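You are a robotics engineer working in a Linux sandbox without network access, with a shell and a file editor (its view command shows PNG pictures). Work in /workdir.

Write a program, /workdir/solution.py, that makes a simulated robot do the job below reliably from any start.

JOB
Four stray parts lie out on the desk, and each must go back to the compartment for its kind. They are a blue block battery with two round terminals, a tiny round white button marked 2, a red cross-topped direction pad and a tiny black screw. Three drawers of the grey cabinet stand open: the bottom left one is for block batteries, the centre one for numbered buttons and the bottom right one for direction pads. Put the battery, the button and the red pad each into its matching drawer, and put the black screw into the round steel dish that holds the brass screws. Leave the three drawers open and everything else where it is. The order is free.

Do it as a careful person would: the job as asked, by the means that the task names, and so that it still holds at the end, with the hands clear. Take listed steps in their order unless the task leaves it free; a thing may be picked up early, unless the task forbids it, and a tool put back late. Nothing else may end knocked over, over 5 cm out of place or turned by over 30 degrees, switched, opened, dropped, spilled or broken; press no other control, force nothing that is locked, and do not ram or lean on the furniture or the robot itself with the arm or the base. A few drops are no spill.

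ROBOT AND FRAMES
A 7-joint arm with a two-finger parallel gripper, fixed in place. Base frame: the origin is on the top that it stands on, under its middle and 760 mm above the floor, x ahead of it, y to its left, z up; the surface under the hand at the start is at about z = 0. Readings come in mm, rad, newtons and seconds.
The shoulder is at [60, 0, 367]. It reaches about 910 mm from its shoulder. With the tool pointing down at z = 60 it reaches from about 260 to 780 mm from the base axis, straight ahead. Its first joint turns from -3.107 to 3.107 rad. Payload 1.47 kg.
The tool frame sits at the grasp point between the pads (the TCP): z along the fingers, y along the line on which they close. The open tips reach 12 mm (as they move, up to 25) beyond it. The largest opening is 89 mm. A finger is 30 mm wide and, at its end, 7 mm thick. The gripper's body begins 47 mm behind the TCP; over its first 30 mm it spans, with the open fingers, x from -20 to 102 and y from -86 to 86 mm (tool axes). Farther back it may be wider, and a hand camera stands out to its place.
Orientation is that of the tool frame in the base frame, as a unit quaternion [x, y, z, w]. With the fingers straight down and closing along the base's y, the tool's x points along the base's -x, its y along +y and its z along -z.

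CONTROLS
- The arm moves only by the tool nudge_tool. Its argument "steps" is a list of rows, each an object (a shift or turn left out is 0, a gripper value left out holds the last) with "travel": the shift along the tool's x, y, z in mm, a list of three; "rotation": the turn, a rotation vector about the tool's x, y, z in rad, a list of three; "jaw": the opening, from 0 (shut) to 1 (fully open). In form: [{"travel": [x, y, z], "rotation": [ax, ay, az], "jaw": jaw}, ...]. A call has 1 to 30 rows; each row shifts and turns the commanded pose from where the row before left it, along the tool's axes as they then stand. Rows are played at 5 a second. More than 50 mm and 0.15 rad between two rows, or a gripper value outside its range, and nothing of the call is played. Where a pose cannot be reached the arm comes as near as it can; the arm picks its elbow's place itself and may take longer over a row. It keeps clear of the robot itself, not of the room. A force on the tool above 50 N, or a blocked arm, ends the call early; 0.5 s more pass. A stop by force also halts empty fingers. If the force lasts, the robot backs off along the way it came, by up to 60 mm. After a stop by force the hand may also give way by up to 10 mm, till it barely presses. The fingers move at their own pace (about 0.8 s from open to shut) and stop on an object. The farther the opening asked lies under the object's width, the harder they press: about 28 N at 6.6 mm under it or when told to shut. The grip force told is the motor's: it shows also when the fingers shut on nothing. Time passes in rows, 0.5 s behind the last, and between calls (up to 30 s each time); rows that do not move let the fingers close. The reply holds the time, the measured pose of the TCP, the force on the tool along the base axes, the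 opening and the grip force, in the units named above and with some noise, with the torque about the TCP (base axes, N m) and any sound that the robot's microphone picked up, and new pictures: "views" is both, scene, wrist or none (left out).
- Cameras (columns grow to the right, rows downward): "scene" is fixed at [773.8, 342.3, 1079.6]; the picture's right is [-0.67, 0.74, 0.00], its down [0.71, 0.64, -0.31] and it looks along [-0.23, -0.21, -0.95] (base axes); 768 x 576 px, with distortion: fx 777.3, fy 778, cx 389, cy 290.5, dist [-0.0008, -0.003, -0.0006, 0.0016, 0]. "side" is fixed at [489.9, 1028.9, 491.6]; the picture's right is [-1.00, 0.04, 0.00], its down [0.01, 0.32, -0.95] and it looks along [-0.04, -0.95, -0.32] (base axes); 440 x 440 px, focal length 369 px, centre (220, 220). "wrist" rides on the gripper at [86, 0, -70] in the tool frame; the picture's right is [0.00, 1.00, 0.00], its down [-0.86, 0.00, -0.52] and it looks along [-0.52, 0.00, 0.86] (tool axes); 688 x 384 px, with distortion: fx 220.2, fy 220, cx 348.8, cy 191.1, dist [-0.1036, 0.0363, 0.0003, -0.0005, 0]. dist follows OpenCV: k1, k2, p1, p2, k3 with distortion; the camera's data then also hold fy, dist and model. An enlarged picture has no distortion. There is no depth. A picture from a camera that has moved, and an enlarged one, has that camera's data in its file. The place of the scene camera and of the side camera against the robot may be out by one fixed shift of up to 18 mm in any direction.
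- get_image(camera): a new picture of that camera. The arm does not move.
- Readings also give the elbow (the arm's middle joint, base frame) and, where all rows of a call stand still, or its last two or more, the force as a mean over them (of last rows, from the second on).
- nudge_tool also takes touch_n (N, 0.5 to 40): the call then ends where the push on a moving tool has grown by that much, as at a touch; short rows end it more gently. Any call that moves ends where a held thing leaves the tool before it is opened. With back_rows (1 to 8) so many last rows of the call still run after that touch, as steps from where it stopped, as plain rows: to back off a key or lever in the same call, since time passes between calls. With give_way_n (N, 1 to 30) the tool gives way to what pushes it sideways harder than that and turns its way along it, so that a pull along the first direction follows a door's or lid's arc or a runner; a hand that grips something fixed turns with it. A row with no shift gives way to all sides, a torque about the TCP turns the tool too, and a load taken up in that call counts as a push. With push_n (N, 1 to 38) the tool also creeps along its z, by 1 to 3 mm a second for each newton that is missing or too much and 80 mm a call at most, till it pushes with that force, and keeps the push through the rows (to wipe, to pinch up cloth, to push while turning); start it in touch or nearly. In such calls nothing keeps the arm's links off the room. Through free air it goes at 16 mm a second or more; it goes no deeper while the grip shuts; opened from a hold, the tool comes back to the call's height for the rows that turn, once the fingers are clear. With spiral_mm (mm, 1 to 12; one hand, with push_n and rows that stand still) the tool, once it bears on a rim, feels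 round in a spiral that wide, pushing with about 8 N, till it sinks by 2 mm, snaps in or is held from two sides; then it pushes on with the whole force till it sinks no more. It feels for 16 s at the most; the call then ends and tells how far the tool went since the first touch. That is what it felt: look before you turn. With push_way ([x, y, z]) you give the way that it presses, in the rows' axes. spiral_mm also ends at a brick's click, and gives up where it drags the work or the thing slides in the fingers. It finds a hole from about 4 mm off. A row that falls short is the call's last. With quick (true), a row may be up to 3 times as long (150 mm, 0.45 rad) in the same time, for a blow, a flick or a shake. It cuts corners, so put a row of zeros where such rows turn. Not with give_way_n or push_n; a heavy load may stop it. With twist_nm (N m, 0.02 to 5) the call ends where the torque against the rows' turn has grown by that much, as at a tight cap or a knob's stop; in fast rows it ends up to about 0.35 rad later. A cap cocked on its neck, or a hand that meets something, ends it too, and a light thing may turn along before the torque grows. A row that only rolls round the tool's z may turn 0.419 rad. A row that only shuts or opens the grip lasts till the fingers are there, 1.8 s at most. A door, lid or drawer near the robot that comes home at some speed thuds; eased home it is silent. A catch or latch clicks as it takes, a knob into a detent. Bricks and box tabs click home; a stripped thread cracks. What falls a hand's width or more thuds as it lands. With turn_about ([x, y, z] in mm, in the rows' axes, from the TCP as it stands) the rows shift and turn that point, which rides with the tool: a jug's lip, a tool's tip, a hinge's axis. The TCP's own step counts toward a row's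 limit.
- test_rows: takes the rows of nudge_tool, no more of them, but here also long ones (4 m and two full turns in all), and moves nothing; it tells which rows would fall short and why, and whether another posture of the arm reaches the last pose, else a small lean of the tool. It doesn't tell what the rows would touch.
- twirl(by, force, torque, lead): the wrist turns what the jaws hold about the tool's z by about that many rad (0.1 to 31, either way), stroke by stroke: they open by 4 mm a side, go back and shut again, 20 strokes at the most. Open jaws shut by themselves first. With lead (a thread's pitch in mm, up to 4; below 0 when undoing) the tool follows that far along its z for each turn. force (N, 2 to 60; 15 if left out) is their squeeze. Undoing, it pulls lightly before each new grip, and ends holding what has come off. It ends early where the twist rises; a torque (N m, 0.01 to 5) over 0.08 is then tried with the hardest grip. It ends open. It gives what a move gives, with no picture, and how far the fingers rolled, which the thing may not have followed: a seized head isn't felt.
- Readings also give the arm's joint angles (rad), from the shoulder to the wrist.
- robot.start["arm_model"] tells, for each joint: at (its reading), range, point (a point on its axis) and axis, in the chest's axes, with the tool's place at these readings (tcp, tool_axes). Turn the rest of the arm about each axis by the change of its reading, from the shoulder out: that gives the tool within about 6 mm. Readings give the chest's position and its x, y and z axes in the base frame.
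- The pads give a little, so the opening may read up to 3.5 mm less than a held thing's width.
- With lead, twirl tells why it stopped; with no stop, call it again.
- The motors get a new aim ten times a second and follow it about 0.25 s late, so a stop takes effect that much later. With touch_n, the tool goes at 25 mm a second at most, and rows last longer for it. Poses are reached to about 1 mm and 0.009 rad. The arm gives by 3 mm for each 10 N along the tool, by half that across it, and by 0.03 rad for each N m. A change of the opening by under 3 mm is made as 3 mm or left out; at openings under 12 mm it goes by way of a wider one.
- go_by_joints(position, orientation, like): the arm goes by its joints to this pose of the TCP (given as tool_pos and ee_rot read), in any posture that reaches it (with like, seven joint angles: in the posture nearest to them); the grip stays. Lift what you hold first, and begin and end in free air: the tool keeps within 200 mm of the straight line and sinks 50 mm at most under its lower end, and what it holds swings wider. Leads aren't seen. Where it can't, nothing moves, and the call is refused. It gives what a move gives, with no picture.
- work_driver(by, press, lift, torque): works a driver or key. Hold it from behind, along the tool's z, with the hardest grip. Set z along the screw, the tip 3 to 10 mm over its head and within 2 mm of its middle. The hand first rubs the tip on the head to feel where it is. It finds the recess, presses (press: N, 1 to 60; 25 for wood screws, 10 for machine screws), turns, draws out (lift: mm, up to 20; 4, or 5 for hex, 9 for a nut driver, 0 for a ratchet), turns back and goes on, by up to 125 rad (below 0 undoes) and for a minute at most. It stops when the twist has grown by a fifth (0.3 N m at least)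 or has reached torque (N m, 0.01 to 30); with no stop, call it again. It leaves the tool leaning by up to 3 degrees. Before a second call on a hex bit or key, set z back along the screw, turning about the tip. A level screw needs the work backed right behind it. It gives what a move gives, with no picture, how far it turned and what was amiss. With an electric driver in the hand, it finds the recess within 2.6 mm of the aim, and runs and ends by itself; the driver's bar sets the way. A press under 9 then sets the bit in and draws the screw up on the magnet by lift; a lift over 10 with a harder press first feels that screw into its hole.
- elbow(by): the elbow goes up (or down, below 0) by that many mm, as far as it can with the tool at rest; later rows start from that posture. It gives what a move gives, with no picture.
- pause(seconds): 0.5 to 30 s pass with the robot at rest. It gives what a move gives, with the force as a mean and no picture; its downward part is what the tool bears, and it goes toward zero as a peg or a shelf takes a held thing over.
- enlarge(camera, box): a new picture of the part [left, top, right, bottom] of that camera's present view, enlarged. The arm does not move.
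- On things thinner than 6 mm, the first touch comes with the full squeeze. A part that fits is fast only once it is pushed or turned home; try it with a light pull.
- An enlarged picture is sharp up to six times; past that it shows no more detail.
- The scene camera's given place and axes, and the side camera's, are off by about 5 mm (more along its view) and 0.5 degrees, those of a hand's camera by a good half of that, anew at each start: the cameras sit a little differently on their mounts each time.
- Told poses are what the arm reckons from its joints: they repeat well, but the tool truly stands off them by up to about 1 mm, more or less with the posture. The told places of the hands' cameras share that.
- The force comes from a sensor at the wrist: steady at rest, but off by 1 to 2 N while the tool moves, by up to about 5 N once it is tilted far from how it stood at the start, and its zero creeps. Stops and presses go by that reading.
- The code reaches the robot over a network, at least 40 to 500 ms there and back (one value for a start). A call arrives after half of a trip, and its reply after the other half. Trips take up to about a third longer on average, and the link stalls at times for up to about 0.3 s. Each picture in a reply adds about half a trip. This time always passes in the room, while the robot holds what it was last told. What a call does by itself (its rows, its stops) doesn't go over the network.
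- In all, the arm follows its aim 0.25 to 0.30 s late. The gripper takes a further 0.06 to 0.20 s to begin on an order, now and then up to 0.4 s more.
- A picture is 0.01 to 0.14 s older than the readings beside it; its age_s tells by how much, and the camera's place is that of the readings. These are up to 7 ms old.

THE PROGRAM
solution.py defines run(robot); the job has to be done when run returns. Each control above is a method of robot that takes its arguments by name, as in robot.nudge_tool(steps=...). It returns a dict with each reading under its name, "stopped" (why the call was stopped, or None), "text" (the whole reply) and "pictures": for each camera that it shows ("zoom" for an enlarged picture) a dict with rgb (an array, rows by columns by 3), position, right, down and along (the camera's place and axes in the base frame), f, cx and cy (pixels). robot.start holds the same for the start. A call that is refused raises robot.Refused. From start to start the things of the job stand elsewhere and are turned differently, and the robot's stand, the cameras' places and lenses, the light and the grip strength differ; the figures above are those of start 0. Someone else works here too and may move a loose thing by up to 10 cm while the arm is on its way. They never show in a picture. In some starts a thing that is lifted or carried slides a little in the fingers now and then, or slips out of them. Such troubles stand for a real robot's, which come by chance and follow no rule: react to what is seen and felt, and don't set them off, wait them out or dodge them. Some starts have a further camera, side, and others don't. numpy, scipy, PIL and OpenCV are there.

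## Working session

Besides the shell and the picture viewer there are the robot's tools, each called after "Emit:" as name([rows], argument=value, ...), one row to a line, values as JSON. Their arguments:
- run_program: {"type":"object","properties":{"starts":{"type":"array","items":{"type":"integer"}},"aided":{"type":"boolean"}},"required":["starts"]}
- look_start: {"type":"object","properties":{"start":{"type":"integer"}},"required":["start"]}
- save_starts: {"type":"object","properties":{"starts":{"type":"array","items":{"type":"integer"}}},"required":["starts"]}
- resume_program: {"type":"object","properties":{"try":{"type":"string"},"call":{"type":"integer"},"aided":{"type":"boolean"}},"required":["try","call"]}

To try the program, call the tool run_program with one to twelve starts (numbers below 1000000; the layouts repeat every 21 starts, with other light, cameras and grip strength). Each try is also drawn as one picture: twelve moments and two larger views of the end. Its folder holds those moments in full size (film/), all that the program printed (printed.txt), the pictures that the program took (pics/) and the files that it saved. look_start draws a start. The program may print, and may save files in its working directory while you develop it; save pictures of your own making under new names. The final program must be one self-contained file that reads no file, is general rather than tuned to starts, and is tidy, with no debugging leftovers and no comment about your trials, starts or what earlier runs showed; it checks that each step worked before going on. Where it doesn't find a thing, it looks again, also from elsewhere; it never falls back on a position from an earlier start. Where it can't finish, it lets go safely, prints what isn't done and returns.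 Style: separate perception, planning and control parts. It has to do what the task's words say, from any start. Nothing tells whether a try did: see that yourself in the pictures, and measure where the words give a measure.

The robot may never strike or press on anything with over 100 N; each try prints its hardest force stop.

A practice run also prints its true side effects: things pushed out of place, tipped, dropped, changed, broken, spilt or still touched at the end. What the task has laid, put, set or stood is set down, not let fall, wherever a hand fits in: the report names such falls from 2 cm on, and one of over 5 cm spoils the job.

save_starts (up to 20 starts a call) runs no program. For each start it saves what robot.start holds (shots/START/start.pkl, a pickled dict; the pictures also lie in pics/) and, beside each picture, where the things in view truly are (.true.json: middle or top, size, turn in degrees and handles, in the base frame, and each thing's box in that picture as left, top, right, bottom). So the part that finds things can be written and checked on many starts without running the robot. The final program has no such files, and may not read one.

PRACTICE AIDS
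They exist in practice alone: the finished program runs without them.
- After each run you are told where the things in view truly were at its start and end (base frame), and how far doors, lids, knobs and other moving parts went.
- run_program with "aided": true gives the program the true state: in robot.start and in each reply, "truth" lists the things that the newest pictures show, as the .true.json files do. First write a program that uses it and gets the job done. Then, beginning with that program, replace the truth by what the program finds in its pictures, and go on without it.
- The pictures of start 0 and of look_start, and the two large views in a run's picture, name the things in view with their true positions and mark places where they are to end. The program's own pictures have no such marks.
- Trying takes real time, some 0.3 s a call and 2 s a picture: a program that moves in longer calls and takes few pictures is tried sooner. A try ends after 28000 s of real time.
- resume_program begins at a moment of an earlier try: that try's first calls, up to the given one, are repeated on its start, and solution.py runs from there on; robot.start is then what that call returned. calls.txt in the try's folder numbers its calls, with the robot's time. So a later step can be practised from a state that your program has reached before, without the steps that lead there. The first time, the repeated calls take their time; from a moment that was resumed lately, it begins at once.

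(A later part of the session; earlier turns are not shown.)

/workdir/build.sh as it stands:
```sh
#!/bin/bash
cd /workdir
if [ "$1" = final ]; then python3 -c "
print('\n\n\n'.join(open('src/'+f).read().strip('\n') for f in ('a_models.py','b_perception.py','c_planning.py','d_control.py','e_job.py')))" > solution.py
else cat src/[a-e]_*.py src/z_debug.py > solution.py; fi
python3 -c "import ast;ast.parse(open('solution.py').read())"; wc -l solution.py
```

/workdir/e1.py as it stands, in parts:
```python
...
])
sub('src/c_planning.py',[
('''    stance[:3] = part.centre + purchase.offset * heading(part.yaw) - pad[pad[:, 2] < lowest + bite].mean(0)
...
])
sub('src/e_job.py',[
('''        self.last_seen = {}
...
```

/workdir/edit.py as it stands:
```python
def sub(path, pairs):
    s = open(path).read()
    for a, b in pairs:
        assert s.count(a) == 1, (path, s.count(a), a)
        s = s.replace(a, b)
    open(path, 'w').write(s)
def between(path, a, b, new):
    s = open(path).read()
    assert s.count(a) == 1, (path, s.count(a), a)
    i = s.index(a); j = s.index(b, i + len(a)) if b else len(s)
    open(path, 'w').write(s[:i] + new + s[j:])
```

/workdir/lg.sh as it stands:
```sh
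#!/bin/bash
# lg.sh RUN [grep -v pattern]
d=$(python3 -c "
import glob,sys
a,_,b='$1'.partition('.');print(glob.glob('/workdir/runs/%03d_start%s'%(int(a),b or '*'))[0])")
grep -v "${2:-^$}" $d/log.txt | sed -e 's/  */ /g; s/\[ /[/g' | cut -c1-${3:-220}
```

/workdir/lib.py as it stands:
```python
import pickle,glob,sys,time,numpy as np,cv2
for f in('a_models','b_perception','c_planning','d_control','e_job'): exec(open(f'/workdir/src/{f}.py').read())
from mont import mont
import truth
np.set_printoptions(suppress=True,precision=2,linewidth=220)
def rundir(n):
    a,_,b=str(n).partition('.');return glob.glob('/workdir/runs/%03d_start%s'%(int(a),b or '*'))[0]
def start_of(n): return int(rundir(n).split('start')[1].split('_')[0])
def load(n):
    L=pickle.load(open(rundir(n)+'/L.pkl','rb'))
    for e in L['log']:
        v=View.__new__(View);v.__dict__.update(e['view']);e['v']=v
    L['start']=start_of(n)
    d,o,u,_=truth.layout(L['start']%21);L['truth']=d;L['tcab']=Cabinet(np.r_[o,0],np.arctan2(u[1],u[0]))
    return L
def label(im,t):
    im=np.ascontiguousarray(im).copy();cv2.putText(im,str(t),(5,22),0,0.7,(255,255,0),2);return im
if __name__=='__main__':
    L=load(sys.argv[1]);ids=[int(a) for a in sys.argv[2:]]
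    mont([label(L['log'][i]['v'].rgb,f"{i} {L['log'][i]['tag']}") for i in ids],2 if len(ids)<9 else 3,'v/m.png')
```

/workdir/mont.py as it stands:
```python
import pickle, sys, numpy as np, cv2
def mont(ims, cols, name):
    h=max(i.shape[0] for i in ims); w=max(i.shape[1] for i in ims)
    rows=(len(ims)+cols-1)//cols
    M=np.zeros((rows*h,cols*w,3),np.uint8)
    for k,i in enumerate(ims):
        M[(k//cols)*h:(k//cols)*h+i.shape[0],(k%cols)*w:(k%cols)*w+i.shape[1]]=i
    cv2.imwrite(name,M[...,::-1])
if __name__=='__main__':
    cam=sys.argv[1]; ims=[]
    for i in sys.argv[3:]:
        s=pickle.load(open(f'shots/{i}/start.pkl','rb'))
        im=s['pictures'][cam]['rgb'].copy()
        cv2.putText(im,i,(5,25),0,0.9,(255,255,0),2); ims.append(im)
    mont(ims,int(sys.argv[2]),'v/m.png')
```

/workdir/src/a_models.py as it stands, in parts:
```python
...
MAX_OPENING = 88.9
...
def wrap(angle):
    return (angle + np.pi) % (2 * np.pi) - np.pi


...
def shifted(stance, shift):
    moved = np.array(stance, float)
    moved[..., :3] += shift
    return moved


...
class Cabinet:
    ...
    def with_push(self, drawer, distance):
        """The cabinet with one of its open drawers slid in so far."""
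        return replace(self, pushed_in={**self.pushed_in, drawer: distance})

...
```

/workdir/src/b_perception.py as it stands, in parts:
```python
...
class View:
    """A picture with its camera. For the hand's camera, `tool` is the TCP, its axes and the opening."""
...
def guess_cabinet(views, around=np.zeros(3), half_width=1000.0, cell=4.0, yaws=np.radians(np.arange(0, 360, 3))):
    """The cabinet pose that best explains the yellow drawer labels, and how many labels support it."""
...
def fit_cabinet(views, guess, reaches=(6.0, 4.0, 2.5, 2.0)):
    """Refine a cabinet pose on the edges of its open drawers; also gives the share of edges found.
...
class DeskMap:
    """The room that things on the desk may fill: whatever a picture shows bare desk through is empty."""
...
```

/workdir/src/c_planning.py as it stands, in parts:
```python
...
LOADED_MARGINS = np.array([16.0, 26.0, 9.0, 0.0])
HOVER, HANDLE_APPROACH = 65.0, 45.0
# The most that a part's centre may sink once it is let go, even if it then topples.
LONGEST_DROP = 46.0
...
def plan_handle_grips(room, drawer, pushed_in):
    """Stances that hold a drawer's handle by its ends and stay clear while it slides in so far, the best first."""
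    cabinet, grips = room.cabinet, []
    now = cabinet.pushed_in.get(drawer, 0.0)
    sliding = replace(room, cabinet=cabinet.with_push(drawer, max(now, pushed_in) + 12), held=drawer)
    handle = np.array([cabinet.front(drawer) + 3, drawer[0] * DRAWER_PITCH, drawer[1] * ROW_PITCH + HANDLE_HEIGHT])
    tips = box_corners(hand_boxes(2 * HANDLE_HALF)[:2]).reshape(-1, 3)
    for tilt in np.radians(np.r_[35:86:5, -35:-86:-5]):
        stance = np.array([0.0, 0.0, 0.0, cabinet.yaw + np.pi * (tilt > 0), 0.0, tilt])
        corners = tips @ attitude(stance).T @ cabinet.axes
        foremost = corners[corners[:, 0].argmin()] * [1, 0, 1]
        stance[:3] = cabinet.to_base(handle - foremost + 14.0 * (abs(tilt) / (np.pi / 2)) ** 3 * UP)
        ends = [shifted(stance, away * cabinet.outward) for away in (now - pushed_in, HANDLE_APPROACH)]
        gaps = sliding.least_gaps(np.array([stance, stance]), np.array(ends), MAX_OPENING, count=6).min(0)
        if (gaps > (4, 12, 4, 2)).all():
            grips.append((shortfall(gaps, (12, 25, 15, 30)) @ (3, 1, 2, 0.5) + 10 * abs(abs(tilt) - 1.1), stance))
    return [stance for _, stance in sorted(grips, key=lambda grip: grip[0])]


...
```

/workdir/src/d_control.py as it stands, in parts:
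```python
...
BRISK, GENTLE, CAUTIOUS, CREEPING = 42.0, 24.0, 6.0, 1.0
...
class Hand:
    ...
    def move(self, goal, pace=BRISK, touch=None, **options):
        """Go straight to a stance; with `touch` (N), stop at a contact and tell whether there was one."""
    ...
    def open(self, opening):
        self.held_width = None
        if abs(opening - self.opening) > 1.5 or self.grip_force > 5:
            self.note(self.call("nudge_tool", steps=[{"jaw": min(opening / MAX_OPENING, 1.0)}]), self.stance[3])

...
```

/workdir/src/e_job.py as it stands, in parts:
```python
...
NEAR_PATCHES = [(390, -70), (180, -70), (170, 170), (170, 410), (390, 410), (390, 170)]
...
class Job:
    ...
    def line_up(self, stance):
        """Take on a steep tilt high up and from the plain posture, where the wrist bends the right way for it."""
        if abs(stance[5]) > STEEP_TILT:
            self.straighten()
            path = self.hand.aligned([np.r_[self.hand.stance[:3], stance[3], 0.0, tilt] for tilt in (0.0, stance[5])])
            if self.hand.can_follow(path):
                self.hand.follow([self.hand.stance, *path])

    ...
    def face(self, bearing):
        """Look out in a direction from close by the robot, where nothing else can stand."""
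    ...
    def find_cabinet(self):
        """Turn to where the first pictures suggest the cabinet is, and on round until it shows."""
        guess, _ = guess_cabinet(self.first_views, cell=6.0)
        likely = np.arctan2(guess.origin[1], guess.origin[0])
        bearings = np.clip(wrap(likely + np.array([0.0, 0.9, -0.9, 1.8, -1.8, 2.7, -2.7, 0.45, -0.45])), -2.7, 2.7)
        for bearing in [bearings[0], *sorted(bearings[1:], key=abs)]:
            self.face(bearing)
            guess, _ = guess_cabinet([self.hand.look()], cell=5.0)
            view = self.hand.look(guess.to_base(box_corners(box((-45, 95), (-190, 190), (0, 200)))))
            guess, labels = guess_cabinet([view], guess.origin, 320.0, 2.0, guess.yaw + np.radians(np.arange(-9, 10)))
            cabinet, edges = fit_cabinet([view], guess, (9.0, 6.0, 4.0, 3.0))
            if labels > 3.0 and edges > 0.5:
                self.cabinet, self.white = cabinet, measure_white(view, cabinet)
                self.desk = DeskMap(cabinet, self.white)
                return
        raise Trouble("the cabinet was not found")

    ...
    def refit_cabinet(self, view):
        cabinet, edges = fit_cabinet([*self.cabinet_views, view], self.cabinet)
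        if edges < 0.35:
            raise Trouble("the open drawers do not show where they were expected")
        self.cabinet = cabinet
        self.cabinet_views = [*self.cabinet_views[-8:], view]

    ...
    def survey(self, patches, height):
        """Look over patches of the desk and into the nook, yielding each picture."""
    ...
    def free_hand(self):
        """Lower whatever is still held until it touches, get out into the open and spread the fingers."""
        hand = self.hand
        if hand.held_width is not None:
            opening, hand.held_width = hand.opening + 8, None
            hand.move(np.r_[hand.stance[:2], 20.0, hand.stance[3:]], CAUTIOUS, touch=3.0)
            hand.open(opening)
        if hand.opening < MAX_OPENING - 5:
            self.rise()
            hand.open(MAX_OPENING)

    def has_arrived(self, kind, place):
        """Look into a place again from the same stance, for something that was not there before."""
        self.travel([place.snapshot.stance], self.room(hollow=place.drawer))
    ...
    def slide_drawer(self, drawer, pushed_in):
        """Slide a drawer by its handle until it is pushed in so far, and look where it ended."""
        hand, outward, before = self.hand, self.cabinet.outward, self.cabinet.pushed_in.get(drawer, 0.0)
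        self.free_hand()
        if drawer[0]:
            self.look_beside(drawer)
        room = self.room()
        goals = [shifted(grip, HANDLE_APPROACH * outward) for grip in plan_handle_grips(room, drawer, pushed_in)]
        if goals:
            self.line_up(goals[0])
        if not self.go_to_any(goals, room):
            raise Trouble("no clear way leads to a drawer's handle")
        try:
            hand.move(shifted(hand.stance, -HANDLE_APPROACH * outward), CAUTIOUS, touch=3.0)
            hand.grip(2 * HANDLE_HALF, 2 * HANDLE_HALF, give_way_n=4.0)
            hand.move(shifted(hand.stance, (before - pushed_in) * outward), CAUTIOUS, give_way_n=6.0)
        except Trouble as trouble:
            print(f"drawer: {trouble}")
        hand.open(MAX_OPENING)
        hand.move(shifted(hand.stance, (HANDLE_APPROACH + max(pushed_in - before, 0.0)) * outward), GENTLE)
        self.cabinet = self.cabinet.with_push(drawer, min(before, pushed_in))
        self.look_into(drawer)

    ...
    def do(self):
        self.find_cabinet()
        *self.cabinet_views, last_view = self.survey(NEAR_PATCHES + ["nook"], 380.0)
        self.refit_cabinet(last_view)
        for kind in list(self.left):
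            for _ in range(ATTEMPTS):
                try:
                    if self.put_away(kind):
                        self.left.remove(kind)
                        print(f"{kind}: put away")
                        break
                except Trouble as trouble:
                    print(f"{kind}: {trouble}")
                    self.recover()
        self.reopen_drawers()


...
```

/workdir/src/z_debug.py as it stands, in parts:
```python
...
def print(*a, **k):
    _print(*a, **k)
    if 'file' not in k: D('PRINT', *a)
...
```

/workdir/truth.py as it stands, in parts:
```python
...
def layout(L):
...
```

View /workdir/v/d.png

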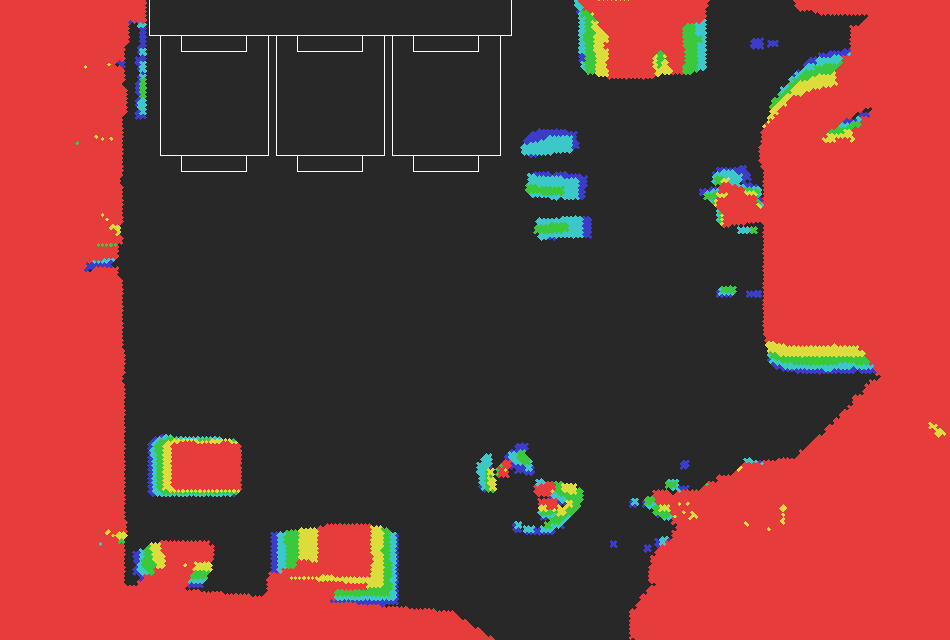

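```bash
cd /workdir && python3 t31.py | sed -n '38,54p'; ./lg.sh 19.18 | sed -n '/LOOK 14 /,/LOOK 16 /p' | cut -c1-200; ./lg.sh 19.18 '^    #' | grep -n "screw\|pad" | head
```

```text
(1, 0) 1
   15 [ 98. 116.  62.] [[-55.0, 47.0, 7.0, 47.0], [45.0, 47.0, 18.0, 42.0]]
   25 [100. 116.  59.] [[-35.0, 41.0, 7.0, 33.0], [65.0, 41.0, 19.0, 29.0]]
   35 [102. 116.  55.] [[-13.0, 36.0, 7.0, 21.0], [86.0, 36.0, 19.0, 18.0]]
   45 [103. 116.  52.] [[8.0, 32.0, 7.0, 13.0], [96.0, 32.0, 17.0, 10.0]]
   55 [103. 116.  49.] [[21.0, 29.0, 7.0, 7.0], [93.0, 29.0, 11.0, 5.0]]
   65 [103. 116.  47.] [[22.0, 27.0, 5.0, 3.0], [92.0, 27.0, 9.0, 1.0]]
   75 [101. 116.  45.] [[22.0, 10.0, -0.0, -0.0], [92.0, 10.0, -4.0, -1.0]]
   85 [ 99. 116.  45.] [[23.0, -6.0, -6.0, -2.0], [92.0, -6.0, -6.0, -3.0]]
   -15 [ 98. 116.  62.] [[-0.0, 47.0, 7.0, 20.0], [92.0, 47.0, 18.0, 29.0]]
   -25 [100. 116.  59.] [[17.0, 41.0, 7.0, 32.0], [94.0, 41.0, 19.0, 33.0]]
   -35 [102. 116.  55.] [[19.0, 36.0, 7.0, 28.0], [96.0, 36.0, 19.0, 31.0]]
   -45 [103. 116.  52.] [[20.0, 21.0, 7.0, 21.0], [96.0, 21.0, 17.0, 30.0]]
   -55 [103. 116.  49.] [[21.0, -4.0, 7.0, 15.0], [93.0, -4.0, 11.0, 30.0]]
   -65 [103. 116.  47.] [[22.0, -26.0, 5.0, 10.0], [92.0, -26.0, 9.0, 31.0]]
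   -75 [101. 116.  45.] [[22.0, -45.0, -0.0, 6.0], [92.0, -45.0, -4.0, 32.0]]
   -85 [ 99. 116.  45.] [[23.0, -60.0, -6.0, 3.0], [92.0, -60.0, -6.0, 33.0]]
LOOK 14 inspect f 579 eye [13. 28. 227.] [-7. -1. 19.]
 find_parts [Part(battery [691.3 16.1] yaw 107 h 45 q 1.00)] 0.2s
 plan_transfer None 1.2s
 #73 nudge 11 [274.9 109.9 142.6] w 88.8 F [-0.1 0.8 0.4] q [0.3 0.2 0.2 2.4 -0.3 0.6 0.6] 
LOOK 15 look_beside f 484 eye [231. 38. 216.] [6. -8. 2.]
 #76 nudge 12 [325.7 127.2 390.7] w 88.8 F [-0.2 0.8 0.2] q [0.3 -0.3 0.2 2.2 0.1 1.3 0.3] 
 #77 go_by 0 [326.8 128.1 390.1] w 88.8 F [-0.1 0.7 0.5] q [0.4 -0.3 0.1 2.2 0. 1.3 -0. ] 
 straighten None 0.8s
 #79 nudge 23 [326.6 127.9 389.8] w 88.8 F [-0.2 0.6 0.4] q [0.6 -0.3 -0.1 2.2 -0. 1.3 -1.8] 
 #80 nudge 15 [326.5 128.1 389.8] w 88.8 F [0.2 0.3 0.1] q [0.6 -0.2 0.5 2.4 -1. 1.5 -0.9] 
 #82 nudge 17 [40. -0.8 145.9] w 88.8 F [0. 0.2 0.1] q [0.3 0.7 0.1 1.8 -1.7 1.1 -0.7] 
 #83 nudge 3 [39. 0. 124.] w 88.8 F [0. 0.3 0.2] q [0.3 0.8 0.1 1.8 -1.7 1.1 -0.6] 
 #84 nudge 8 3.0 [-5.9 -0.1 123.3] w 88.8 F [0. 0.3 0.1] q [0.2 0.8 0.1 1.7 -1.8 1. -0.7] 
 #85 nudge 1 [-5.5 0.8 124.2] w 67.2 F [-1.7 -2. 0.1] q [0.2 0.8 0.1 1.7 -1.8 1. -0.7] 
 #86 nudge 17 [47.9 0.9 123.9] w 67.2 F [-3.1 -3.7 1.3] q [0.3 0.8 0.1 1.8 -1.7 1.1 -0.6] 
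 #87 nudge 17 [103. 0.8 123.9] w 67.2 F [-1.9 -2.4 0.3] q [0.4 0.7 0.2 1.9 -1.7 1.1 -0.6] 
 #88 nudge 1 [103.1 -0. 124.1] w 88.8 F [0.1 0.1 0.1] q [0.4 0.7 0.1 1.9 -1.7 1.1 -0.6] 
 #89 nudge 5 [148.4 0.6 123.8] w 88.8 F [0.1 0.2 0.2] q [0.4 0.7 0.2 1.9 -1.6 1.2 -0.5] 
 #91 nudge 3 [147.9 0.5 145.7] w 88.8 F [0.2 0.3 0.3] q [0.4 0.7 0.2 2. -1.6 1.2 -0.6] 
 #92 nudge 22 [134.5 28.4 201.3] w 88.8 F [-0.1 0.5 0.5] q [0.1 0.7 0.3 1.5 -0.6 1.4 -0.6] 
 #93 nudge 22 [121.6 58.6 253.3] w 88.8 F [-0.1 0.5 0.5] q [-0.1 0.2 0.3 2.1 -0.1 0.7 0. ] 
 #94 nudge 4 [71.6 58.8 253.6] w 88.8 F [0. 0.4 0.5] q [-0.2 0.3 0.3 2. -0.1 0.7 -0. ] 
LOOK 16 look_into f 368 eye [32. 1. 340.] [10. 0. 11.]
16: find_parts [Part(pad [461.6 59. ] yaw 70 h 8 q 1.00)] 0.0s
17: find_parts [Part(screw [396.1 -93.6] yaw 0 h 4 q 1.00)] 0.1s
19: find_parts [Part(screw [394.3 -93. ] yaw 5 h 4 q 1.00), Part(screw [559.6 -146.7] yaw 155 h 4 q 0.56), Part(screw [625.7 -125.9] yaw 36 h 4 q 0.28), Part(screw [440.3 -37.9] yaw 53 h 4 q 0.26)] 0.2s
21: find_parts [Part(screw [269.4 187. ] yaw 12 h 4 q 0.35), Part(screw [294.9 195.9] yaw 127 h 4 q 0.29)] 0.1s
26: find_parts [Part(screw [279.5 202.2] yaw 63 h 4 q 0.56)] 0.1s
180: find_parts [Part(pad [462.6 60.7] yaw 65 h 8 q 1.00)] 0.0s
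183: find_parts [Part(pad [462.7 59.5] yaw 160 h 8 q 1.00)] 0.0s
184: look_again Part(pad [462.7 59.5] yaw 160 h 8 q 1.00) 0.1s
185:PRINT pad: the part slipped out of the fingers
193: find_parts [Part(pad [462.6 99.2] yaw 62 h 8 q 1.00)] 0.0s
```

View /workdir/runs/019_start21/film.png

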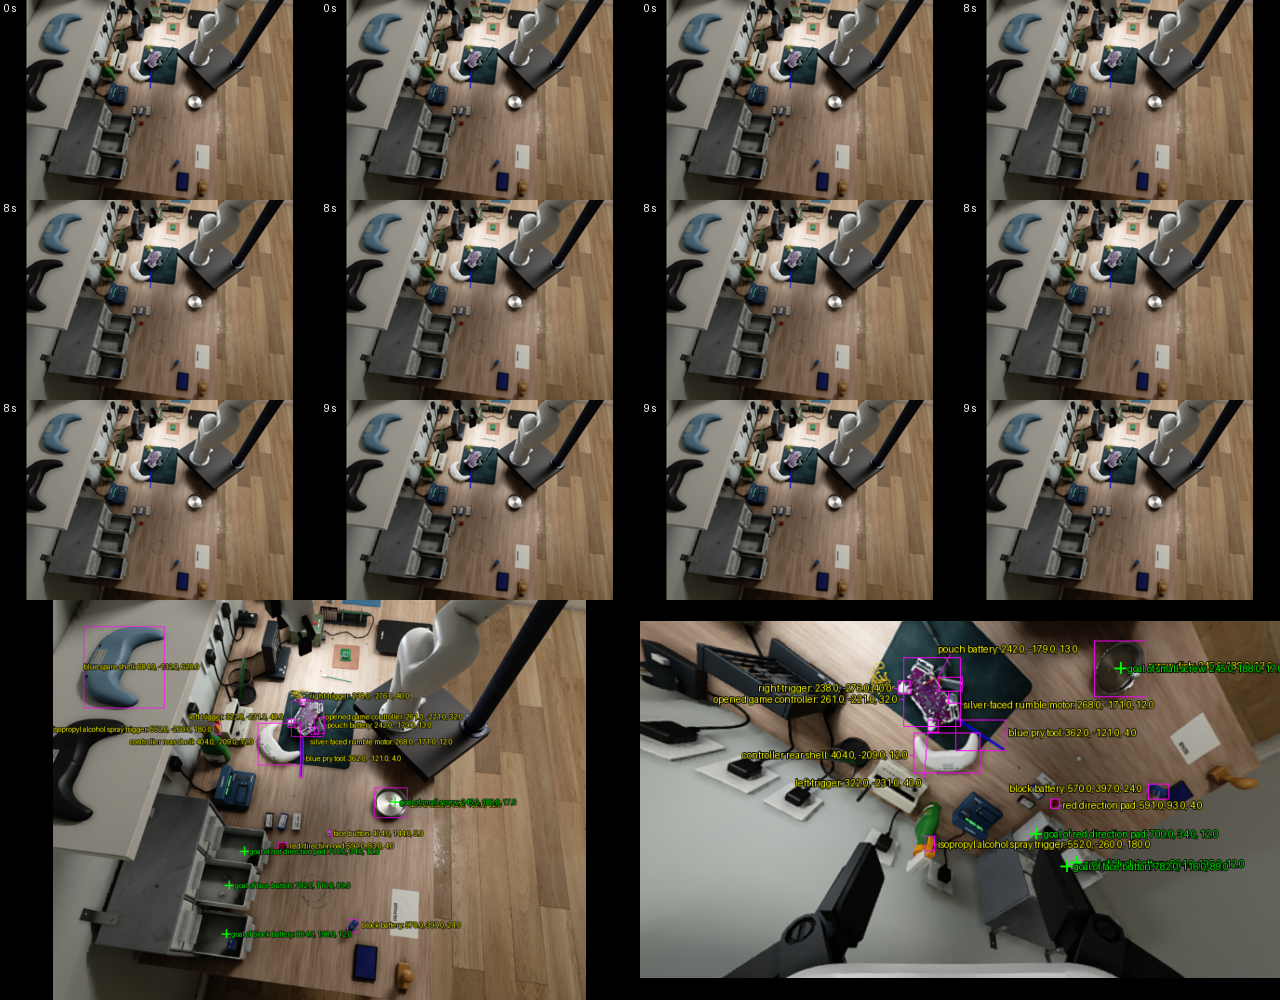

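```bash
cd /workdir && ls runs/019_start21/pics shots | head -60; grep -l REFUSED runs/*/log.txt; grep -h -B1 -A2 REFUSED runs/01[0-8]*/log.txt | cut -c1-200 | head -20
```

```text
runs/019_start21/pics:
000_scene.json
000_scene.png
000_side.json
000_side.png
000_wrist.json
000_wrist.png

shots:
0
1
10
11
12
13
14
15
16
17
18
19
2
20
21
22
23
24
25
26
27
28
29
3
30
31
32
33
34
35
36
37
38
39
4
5
6
7
8
9
runs/019_start21/log.txt
```

```bash
cd /workdir && cat > t35.py <<'E'
from lib import *
out=[]
for n in range(40):
    st=pickle.load(open(f'shots/{n}/start.pkl','rb'));d,o,u,_=truth.layout(n%21)
    g,s=guess_cabinet([View(p) for p in st['pictures'].values()],cell=6.0)
    out.append('%d: err %.0f s %.1f true b %.0f guess b %.0f tool %s'%(n,np.linalg.norm(g.origin[:2]-o),s,np.degrees(np.arctan2(o[1],o[0])),np.degrees(np.arctan2(g.origin[1],g.origin[0])),np.round(st['tool_pos']).astype(int).tolist()))
for a,b in zip(out[::2],out[1::2]): print(a.ljust(75),b)
E
python3 t35.py
```

```text
0: err 38 s 6.4 true b 8 guess b 6 tool [370, 386, 376]                     1: err 55 s 6.8 true b 6 guess b 3 tool [379, 12, 394]
2: err 20 s 6.8 true b 9 guess b 8 tool [410, -104, 379]                    3: err 2 s 4.8 true b 9 guess b 9 tool [470, 224, 460]
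4: err 9 s 4.9 true b 11 guess b 11 tool [398, 96, 403]                     5: err 30 s 7.7 true b 8 guess b 7 tool [384, 76, 383]
6: err 30 s 6.1 true b 8 guess b 6 tool [357, 294, 420]                     7: err 14 s 3.9 true b 9 guess b 8 tool [356, 246, 399]
8: err 9 s 7.8 true b 6 guess b 7 tool [358, 300, 390]                      9: err 38 s 7.6 true b 6 guess b 4 tool [373, 120, 414]
10: err 13 s 6.4 true b 9 guess b 8 tool [222, 363, 388]                    11: err 9 s 8.0 true b -79 guess b -79 tool [269, -280, 363]
12: err 29 s 6.0 true b 31 guess b 30 tool [361, 290, 447]                  13: err 27 s 7.6 true b 4 guess b 2 tool [360, 353, 422]
14: err 38 s 6.2 true b 6 guess b 4 tool [391, 10, 404]                     15: err 12 s 7.8 true b 6 guess b 5 tool [386, 296, 418]
16: err 571 s 4.5 true b 31 guess b -41 tool [249, 470, 428]                17: err 6 s 7.5 true b -39 guess b -39 tool [309, -222, 461]
18: err 12 s 7.4 true b 4 guess b 4 tool [468, 258, 413]                    19: err 8 s 8.3 true b 4 guess b 3 tool [480, -97, 393]
20: err 39 s 6.7 true b 11 guess b 10 tool [353, 370, 406]                  21: err 989 s 4.6 true b 8 guess b -88 tool [349, -176, 449]
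22: err 48 s 6.9 true b 6 guess b 2 tool [376, 379, 379]                    23: err 17 s 7.1 true b 9 guess b 9 tool [339, 244, 452]
24: err 34 s 7.3 true b 9 guess b 7 tool [392, -5, 439]                     25: err 7 s 6.0 true b 11 guess b 11 tool [319, -26, 459]
26: err 6 s 7.2 true b 8 guess b 8 tool [398, 98, 392]                      27: err 27 s 6.3 true b 8 guess b 7 tool [404, 338, 459]
28: err 20 s 7.6 true b 9 guess b 10 tool [402, 352, 368]                   29: err 5 s 7.1 true b 6 guess b 6 tool [366, -175, 376]
30: err 26 s 8.1 true b 6 guess b 5 tool [350, -214, 416]                   31: err 6 s 8.4 true b 9 guess b 9 tool [396, 178, 439]
32: err 45 s 7.1 true b -79 guess b -82 tool [-134, -374, 409]              33: err 9 s 4.9 true b 31 guess b 32 tool [216, 388, 380]
34: err 38 s 7.4 true b 4 guess b 5 tool [335, -203, 433]                   35: err 12 s 6.6 true b 6 guess b 5 tool [335, 320, 434]
36: err 9 s 7.7 true b 6 guess b 6 tool [383, 204, 396]                     37: err 19 s 5.1 true b 31 guess b 33 tool [316, 431, 453]
38: err 24 s 6.6 true b -39 guess b -40 tool [300, -410, 362]               39: err 50 s 7.7 true b 4 guess b 1 tool [382, 339, 463]
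```

```bash
cd /workdir && cat > e2.py <<'E'
from edit import *
sub('src/c_planning.py',[
('''HOVER, HANDLE_APPROACH = 65.0, 45.0
''','''HOVER, HANDLE_APPROACH, HANDLE_OPENING = 65.0, 45.0, 80.0
'''),
('np.array(ends), MAX_OPENING, count=6)','np.array(ends), HANDLE_OPENING, count=6)'),
('(gaps > (4, 12, 4, 2)).all()','(gaps > (4, 12, 2, 2)).all()'),
])
sub('src/e_job.py',[
('''        """Turn to where the first pictures suggest the cabinet is, and on round until it shows."""
        guess, _ = guess_cabinet(self.first_views, cell=6.0)
        likely = np.arctan2(guess.origin[1], guess.origin[0])
        bearings = np.clip(wrap(likely + np.array([0.0, 0.9, -0.9, 1.8, -1.8, 2.7, -2.7, 0.45, -0.45])), -2.7, 2.7)
        for bearing in [bearings[0], *sorted(bearings[1:], key=abs)]:
            self.face(bearing)
''','''        """Turn to where the first pictures suggest the cabinet is, if that is nearby, and on round until it shows."""
        guess, _ = guess_cabinet(self.first_views, cell=6.0)
        likely, here = (np.arctan2(point[1], point[0]) for point in (guess.origin, self.hand.stance))
        bearings = list(here + np.array([0.0, 0.7, -0.7, 0.35, -0.35, 1.4, -1.4, 2.1, -2.1, 2.8, -2.8]))
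        bearings.insert(0 if abs(likely - here) < 0.9 else 3, likely)
        for bearing in np.clip(bearings, -2.7, 2.7):
            with suppress(Trouble):
                self.face(bearing)
'''),
('''                self.desk = DeskMap(cabinet, self.white)
''','''                self.desk, self.cabinet_views = DeskMap(cabinet, self.white), [view]
'''),
('''        *self.cabinet_views, last_view = self.survey(NEAR_PATCHES + ["nook"], 380.0)
        self.refit_cabinet(last_view)
''','''        self.cabinet_views = list(self.survey(NEAR_PATCHES + ["nook"], 380.0)) or self.cabinet_views
        self.cabinet, _ = fit_cabinet(self.cabinet_views, self.cabinet)
'''),
('''        if goals:
            self.line_up(goals[0])
''','''        if goals:
            self.line_up(goals[0])
            hand.open(HANDLE_OPENING)
'''),
('''        hand.open(MAX_OPENING)
        hand.move(shifted(hand.stance, (HANDLE_APPROACH + max(pushed_in - before, 0.0)) * outward), GENTLE)
        self.cabinet = self.cabinet.with_push(drawer, min(before, pushed_in))
''','''        hand.open(HANDLE_OPENING)
        hand.move(shifted(hand.stance, (HANDLE_APPROACH + max(pushed_in - before, 0.0)) * outward), GENTLE)
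        self.cabinet = self.cabinet.with_push(drawer, min(before, pushed_in))
        self.free_hand()
'''),
])
E
python3 e2.py && ./build.sh
```

```text
2094 solution.py
```

Emit:
run_program(starts=[18,21,16])

```text
start 18: the program ran to its end; ended at 1065 s after 442 calls; force stops 0; side effects: none; picture: runs/020_start18/film.png
truly, at the start (base frame, mm): block battery middle [689.0, 17.0, 24.0], turned -74.0 degrees; bottom left spares cabinet drawer inside top [794.0, 127.0, 12.0], turned -135.0 degrees; face button middle [499.0, 161.0, 5.0], turned 136.0 degrees; middle middle spares cabinet drawer inside top [712.0, 45.0, 89.0], turned -135.0 degrees; red direction pad middle [460.0, 61.0, 4.0], turned 39.0 degrees; bottom right spares cabinet drawer inside top [630.0, -37.0, 12.0], turned -135.0 degrees; screw dish middle [279.0, 184.0, 12.0], turned -56.0 degrees; open ink pad middle [530.0, 417.0, 6.0], turned -135.0 degrees; middle middle spares cabinet drawer middle [711.0, 46.0, 107.0], slid to 120.0 (shut 0.0, open 125.0); repair card middle [361.0, 389.0, 0.0], turned -135.0 degrees
truly, at the end (base frame, mm): block battery middle [812.0, 129.0, 36.0], turned -34.0 degrees; red direction pad middle [618.0, -30.0, 16.0], turned 142.0 degrees; small screw middle [283.0, 178.0, 16.0], turned -9.0 degrees; screw dish middle [279.0, 184.0, 12.0], turned -56.0 degrees; brass screw middle [280.0, 201.0, 16.0], turned -72.0 degrees; brass screw middle [268.0, 180.0, 16.0], turned -122.0 degrees; brass screw middle [291.0, 189.0, 16.0], turned -2.0 degrees; brass screw middle [277.0, 165.0, 16.0], turned 128.0 degrees; repair card middle [361.0, 389.0, 0.0], turned -135.0 degrees; white cell pack middle [441.0, -13.0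, 5.0], turned -132.0 degrees; open ink pad middle [530.0, 417.0, 6.0], turned -135.0 degrees; rubber stamp middle [474.0, 502.0, 39.0], turned -135.0 degrees; blue cell pack middle [473.0, -40.0, 5.0], turned -140.0 degrees; black cell pack middle [506.0, -67.0, 5.0], turned -129.0 degrees
truly, parts that move: middle middle spares cabinet drawer slides from 0 (shut) to 125 (open) mm: 120 at the start, 9.5 to 120.1 on the way, 119.5 at the end; top right spares cabinet drawer slides from 0 (shut) to 125 (open) mm: 0 at the start, 0 to 0 on the way, 0 at the end; bottom right spares cabinet drawer slides from 0 (shut) to 125 (open) mm: 120 at the start, 11.6 to 120.9 on the way, 120.9 at the end; middle right spares cabinet drawer slides from 0 (shut) to 125 (open) mm: 0 at the start, 0 to 0 on the way, 0 at the end; top middle spares cabinet drawer slides from 0 (shut) to 125 (open) mm: 0 at the start, 0 to 0 on the way, 0 at the end; charge key slides from 0 (shut) to 2 (open) mm: -0 at the start, -0 to -0 on the way, -0 at the end; bottom left spares cabinet drawer slides from 0 (shut) to 125 (open) mm: 120 at the start, 119.7 to 120 on the way, 119.7 at the end; top left spares cabinet drawer slides from 0 (shut) to 125 (open) mm: 0 at the start, 0 to 0 on the way, 0 at the end
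battery: it cannot be carried straight from where it lies
battery: no clear way leads to a drawer's handle
battery: it cannot be carried straight from where it lies
battery: no clear way leads to a drawer's handle
battery: it cannot be carried straight from where it lies
battery: put away
button: the part slipped out of the fingers
button: put away
pad: put away
screw: put away
all four parts are put away
cpu 141

start 21: the program ran to its end; ended at 375 s after 186 calls; force stops 0; side effects: none; picture: runs/020_start21/film.png
truly, at the start (base frame, mm): block battery middle [570.0, 397.0, 24.0], turned 11.0 degrees; bottom left spares cabinet drawer inside top [864.0, 198.0, 12.0], turned -135.0 degrees; face button middle [454.0, 144.0, 5.0], turned 61.0 degrees; middle middle spares cabinet drawer inside top [782.0, 116.0, 89.0], turned -135.0 degrees; red direction pad middle [591.0, 93.0, 4.0], turned -26.0 degrees; bottom right spares cabinet drawer inside top [700.0, 34.0, 12.0], turned -135.0 degrees; screw dish middle [245.0, 188.0, 12.0], turned 125.0 degrees; isopropyl alcohol spray trigger middle [552.0, -260.0, 180.0], turned to -0.0 degrees (shut 0.0, open 20.0); blue spare shell middle [684.0, -132.0, 620.0], turned -135.0 degrees; left trigger middle [322.0, -231.0, 40.0], turned to -0.0 degrees (shut 0.0, open 18.0); opened game controller middle [261.0, -221.0, 32.0], turned -152.0 degrees; right trigger middle [238.0, -276.0, 40.0], turned to -0.0 degrees (shut 0.0, open 18.0); pad tester plug middle [578.0, -395.0, 140.0], turned -135.0 degrees; controller rear shell middle [404.0, -209.0, 12.0], turned -93.0 degrees; silver-faced rumble motor middle [268.0, -171.0, 12.0], turned -139.0 degrees; isopropyl alcohol spray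 middle [574.0, -281.0, 112.0], turned -45.0 degrees
truly, at the end (base frame, mm): block battery middle [714.0, 375.0, 9.0], turned -79.0 degrees; bottom left spares cabinet drawer inside top [864.0, 198.0, 12.0], turned -135.0 degrees; face button middle [740.0, 147.0, 94.0], turned -179.0 degrees; middle middle spares cabinet drawer inside top [782.0, 116.0, 89.0], turned -135.0 degrees; red direction pad middle [691.0, 42.0, 16.0], turned 127.0 degrees; bottom right spares cabinet drawer inside top [700.0, 34.0, 12.0], turned -135.0 degrees; small screw middle [244.0, 195.0, 16.0], turned 19.0 degrees; screw dish middle [245.0, 188.0, 12.0], turned 125.0 degrees; brass screw middle [246.0, 207.0, 16.0], turned -51.0 degrees; brass screw middle [232.0, 182.0, 16.0], turned 179.0 degrees; brass screw middle [255.0, 192.0, 16.0], turned 59.0 degrees; brass screw middle [244.0, 170.0, 16.0], turned 109.0 degrees; repair card middle [431.0, 460.0, 0.0], turned -135.0 degrees; white cell pack middle [511.0, 57.0, 5.0], turned -132.0 degrees; blue pry tool middle [362.0, -121.0, 4.0], turned -128.0 degrees; blue cell pack middle [544.0, 30.0, 5.0], turned -140.0 degrees
truly, parts that move: isopropyl alcohol spray trigger turns from 0 (shut) to 20 (open) degrees: -0 at the start, -0 to -0 on the way, -0 at the end; left trigger turns from 0 (shut) to 18 (open) degrees: -0 at the start, -0 to -0 on the way, -0 at the end; right trigger turns from 0 (shut) to 18 (open) degrees: -0 at the start, -0 to -0 on the way, -0 at the end; charge key slides from 0 (shut) to 2 (open) mm: -0 at the start, -0 to -0 on the way, -0 at the end; pad tester switch slides from 0 (shut) to 10 (open) mm: 0 at the start, 0 to 0 on the way, 0 at the end; bottom right spares cabinet drawer slides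 from 0 (shut) to 125 (open) mm: 120 at the start, 120 to 120 on the way, 120 at the end; top right spares cabinet drawer slides from 0 (shut) to 125 (open) mm: 0 at the start, 0 to 0 on the way, 0 at the end; middle middle spares cabinet drawer slides from 0 (shut) to 125 (open) mm: 120 at the start, 120 to 120 on the way, 120 at the end
battery: the part slipped out of the fingers
battery: put away
button: put away
pad: the fingers closed to 0.0 mm instead of 25 mm
pad: put away
screw: put away
all four parts are put away
cpu 65

start 16: the program ran to its end; ended at 1292 s after 560 calls; force stops 0; side effects: none; picture: runs/020_start16/film.png
truly, at the start (base frame, mm): block battery middle [258.0, 455.0, 24.0], turned 55.0 degrees; bottom left spares cabinet drawer inside top [472.0, 401.0, 12.0], turned -90.0 degrees; face button middle [203.0, 104.0, 5.0], turned -158.0 degrees; middle middle spares cabinet drawer inside top [472.0, 285.0, 89.0], turned -90.0 degrees; red direction pad middle [254.0, 115.0, 4.0], turned 170.0 degrees; bottom right spares cabinet drawer inside top [472.0, 169.0, 12.0], turned -90.0 degrees; screw dish middle [114.0, -232.0, 12.0], turned -15.0 degrees; face button middle [432.0, 307.0, 94.0], turned -90.0 degrees; top left spares cabinet drawer middle [590.0, 401.0, 184.0], slid to 0.0 (shut 0.0, open 125.0); middle middle spares cabinet drawer middle [470.0, 285.0, 107.0], slid to 120.0 (shut 0.0, open 125.0); face button middle [472.0, 307.0, 94.0], turned -90.0 degrees; block battery middle [432.0, 423.0, 36.0], turned -90.0 degrees
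truly, at the end (base frame, mm): block battery middle [432.0, 377.0, 36.0], turned -90.0 degrees; bottom left spares cabinet drawer inside top [472.0, 401.0, 12.0], turned -90.0 degrees; face button middle [464.0, 286.0, 94.0], turned -34.0 degrees; middle middle spares cabinet drawer inside top [472.0, 285.0, 89.0], turned -90.0 degrees; red direction pad middle [455.0, 182.0, 17.0], turned 141.0 degrees; bottom right spares cabinet drawer inside top [472.0, 169.0, 12.0], turned -90.0 degrees; small screw middle [342.0, -37.0, 2.0], turned -90.0 degrees; screw dish middle [114.0, -232.0, 12.0], turned -15.0 degrees; face button middle [432.0, 307.0, 94.0], turned -90.0 degrees; middle middle spares cabinet drawer middle [470.0, 285.0, 107.0], slid to 120.0 (shut 0.0, open 125.0); face button middle [472.0, 307.0, 94.0], turned -90.0 degrees; face button middle [472.0, 263.0, 94.0], turned -90.0 degrees; open ink pad middle [80.0, 420.0, 6.0], turned -90.0 degrees; block battery middle [432.0, 423.0, 36.0], turned -90.0 degrees; top left spares cabinet drawer middle [590.0, 401.0, 184.0], slid to 0.0 (shut 0.0, open 125.0); rubber stamp middle [-20.0, 440.0, 39.0], turned -90.0 degrees
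truly, parts that move: top left spares cabinet drawer slides from 0 (shut) to 125 (open) mm: 0 at the start, 0 to 0 on the way, 0 at the end; middle middle spares cabinet drawer slides from 0 (shut) to 125 (open) mm: 120 at the start, 120 to 120 on the way, 120 at the end; bottom left spares cabinet drawer slides from 0 (shut) to 125 (open) mm: 120 at the start, 119.8 to 120 on the way, 119.8 at the end; top middle spares cabinet drawer slides from 0 (shut) to 125 (open) mm: 0 at the start, 0 to 0 on the way, 0 at the end; top right spares cabinet drawer slides from 0 (shut) to 125 (open) mm: 0 at the start, 0 to 0 on the way, 0 at the end; middle right spares cabinet drawer slides from 0 (shut) to 125 (open) mm: 0 at the start, 0 to 0 on the way, 0 at the end; bottom right spares cabinet drawer slides from 0 (shut) to 125 (open) mm: 120 at the start, 120 to 120 on the way, 120 at the end; isopropyl alcohol spray trigger turns from 0 (shut) to 20 (open) degrees: -0 at the start, -0 to -0 on the way, -0 at the end
battery: put away
button: put away
pad: put away
screw: it never lay where it had just been seen
screw: it never lay where it had just been seen
screw: it never lay where it had just been seen
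screw: it never lay where it had just been seen
screw: it never lay where it had just been seen
screw: it never lay where it had just been seen
not done: screw
cpu 246
```

```bash
cd /workdir && ./lg.sh 20.21 | sed -n '/LOOK 1[01] look_into/,/battery: put away/p' | cut -c1-330; ./lg.sh 20.21 | sed -n '/button: put away/,/closed to/p' | cut -c1-260 | tail -22
```

```text
PRINT button: put away
 #96 nudge 8 [66. 179.2 175.4] w 88.9 F [0.4 0.1 0. ] q [0.1 0.4 -0.1 2.1 0.1 0.5 -0.3] 
LOOK 20 look_into f 371 eye [27. 116. 260.] [15. 0. 10.]
 measure_push -3.00 0.2s
 fit_cabinet [Cab([781.3 116.7] 135.09), 0.83] 0.5s
 #99 nudge 7 [159.1 229.8 121.8] w 88.9 F [0.5 0.3 -0.3] q [0.3 0.3 -0.1 2.3 0.1 0.5 -0.2] 
LOOK 21 inspect f 541 eye [115. 156. 194.] [15. -0. 2.]
 find_parts [Part(pad [588.3 95.4] yaw 106 h 8 q 1.00)] 0.0s
 plan_transfer [Rel(b19 o0 w 25 gtilt 10 gcost 17 at [19. 120. 37.] [-34. -5. -4.] drop 21 h 17 sink 8 cost 33), Route([[159, 230, 122], [160, 231, 157], [139, 147, 127], [133, 148, 92]]), Route([[122, 151, 28], [177, 15
 #102 nudge 1 [158.8 229.6 121.9] w 41.3 F [0.3 0.3 -0.3] q [0.3 0.3 -0.1 2.3 0.1 0.5 -0.2] 
 #103 nudge 4 [159.8 231. 156.6] w 41.3 F [0.3 0.2 -0.5] q [0.3 0.2 -0.1 2.3 0. 0.6 -0.2] 
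 #104 nudge 19 [139.3 146.9 126.1] w 41.3 F [0.1 0. -0.1] q [0.7 0.5 -0.4 2. 0.1 0.6 1.3] 
 #105 nudge 4 [133.5 148.4 92.8] w 41.3 F [0.1 -0.2 -0.6] q [0.6 0.6 -0.4 2. 0.1 0.5 1.2] 
LOOK 22 look_again f 699 eye [62. 170. 176.] [-59. -0. 10.]
 find_parts [Part(pad [589.1 94.7] yaw 107 h 8 q 1.00)] 0.0s
 look_again Part(pad [589.1 94.7] yaw 107 h 8 q 1.00) 0.1s
 #107 nudge 10 4.0 [121.9 150.7 35.2] w 41.3 F [0.2 0.2 -0.3] q [0.6 0.8 -0.3 2. 0.2 0.4 1.2] 
 #108 nudge 7 2.5 [121.8 151.8 28.1] w 41.3 F [0.1 0.2 -0.4] q [0.6 0.8 -0.3 2. 0.2 0.4 1.2] 
 #109 nudge 1 [121.7 151.7 28.1] w 0.0 F [0.1 0.2 -0.5] q [0.6 0.8 -0.3 2. 0.2 0.4 1.2] 
 #110 nudge 1 [121.7 151.7 28. ] w 40.2 F [0.2 0.2 -0.5] q [0.6 0.8 -0.3 2. 0.2 0.4 1.2] 
 #111 nudge 7 [134.1 148.5 92.9] w 40.2 F [0.5 -0.1 -0.4] q [0.6 0.6 -0.4 2. 0.1 0.5 1.3] 
PRINT pad: the fingers closed to 0.0 mm instead of 25 mm
```

```bash
cd /workdir && ./lg.sh 20.16 '^    #' | sed -n '/pad: put away/,/never lay/p' | cut -c1-260 | head -50
```

```text
PRINT pad: put away
LOOK 26 inspect_dish f 382 eye [324. 520. 239.] [6. 26. -0.]
 measure_dish [0.71, [112. -234.8 24. ]] 0.1s
 brass_area 63.50 0.0s
 straighten None 1.6s
LOOK 27 inspect f 758 eye [130. 323. 197.] [-101. -0. 4.]
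 find_parts [Part(screw [341.1 -35.9] yaw 49 h 4 q 1.00)] 0.0s
 plan_transfer [Rel(b19 o0 w 4 gtilt 0 gcost 4 at [356. 528. 27.] [-270. 0. -14.] drop 11 h 7 sink 3 cost 13), Route([[110, 243, 117], [122, 243, 172], [129, 320, 135], [129, 320, 90]]), Route([[129, 320, 25], [129, 320,
LOOK 28 look_again f 1089 eye [71. 258. 162.] [49. 0. -0.]
 look_again None 0.1s
LOOK 29 inspect f 810 eye [126. 317. 207.] [96. 2. -5.]
 find_parts [Part(screw [344.1 -39.5] yaw 49 h 4 q 1.00)] 0.0s
 straighten None 0.6s
 plan_transfer [Rel(b19 o0 w 4 gtilt 0 gcost 4 at [356. 528. 27.] [-270. 0. -14.] drop 11 h 7 sink 3 cost 13), Route([[261, -66, 390], [126, 323, 102], [126, 323, 90]]), Route([[126, 323, 25], [126, 323, 105], [126, 323,
LOOK 30 look_again f 1092 eye [67. 260. 162.] [49. -0. -0.]
 look_again None 0.1s
LOOK 31 inspect f 816 eye [120. 323. 209.] [96. 0. -4.]
 find_parts [Part(screw [344. -39.3] yaw 48 h 4 q 1.00)] 0.0s
 straighten None 0.6s
 plan_transfer [Rel(b19 o0 w 4 gtilt 0 gcost 4 at [356. 528. 27.] [-270. 0. -14.] drop 11 h 7 sink 3 cost 13), Route([[262, -66, 390], [126, 323, 102], [126, 323, 90]]), Route([[126, 323, 25], [126, 323, 105], [126, 323,
LOOK 32 look_again f 1090 eye [68. 261. 163.] [48. -0. 0.]
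 look_again None 0.1s
LOOK 33 inspect f 795 eye [126. 320. 208.] [97. 0. -4.]
 find_parts [Part(screw [344.4 -39.1] yaw 49 h 4 q 1.00)] 0.0s
 straighten None 0.6s
 plan_transfer [Rel(b19 o0 w 4 gtilt 0 gcost 4 at [356. 528. 27.] [-270. 0. -14.] drop 11 h 7 sink 3 cost 13), Route([[262, -66, 390], [126, 323, 102], [126, 323, 90]]), Route([[126, 323, 25], [126, 323, 105], [126, 323,
LOOK 34 look_again f 1092 eye [68. 260. 162.] [49. 0. -0.]
 look_again None 0.1s
PRINT screw: it never lay where it had just been seen
```

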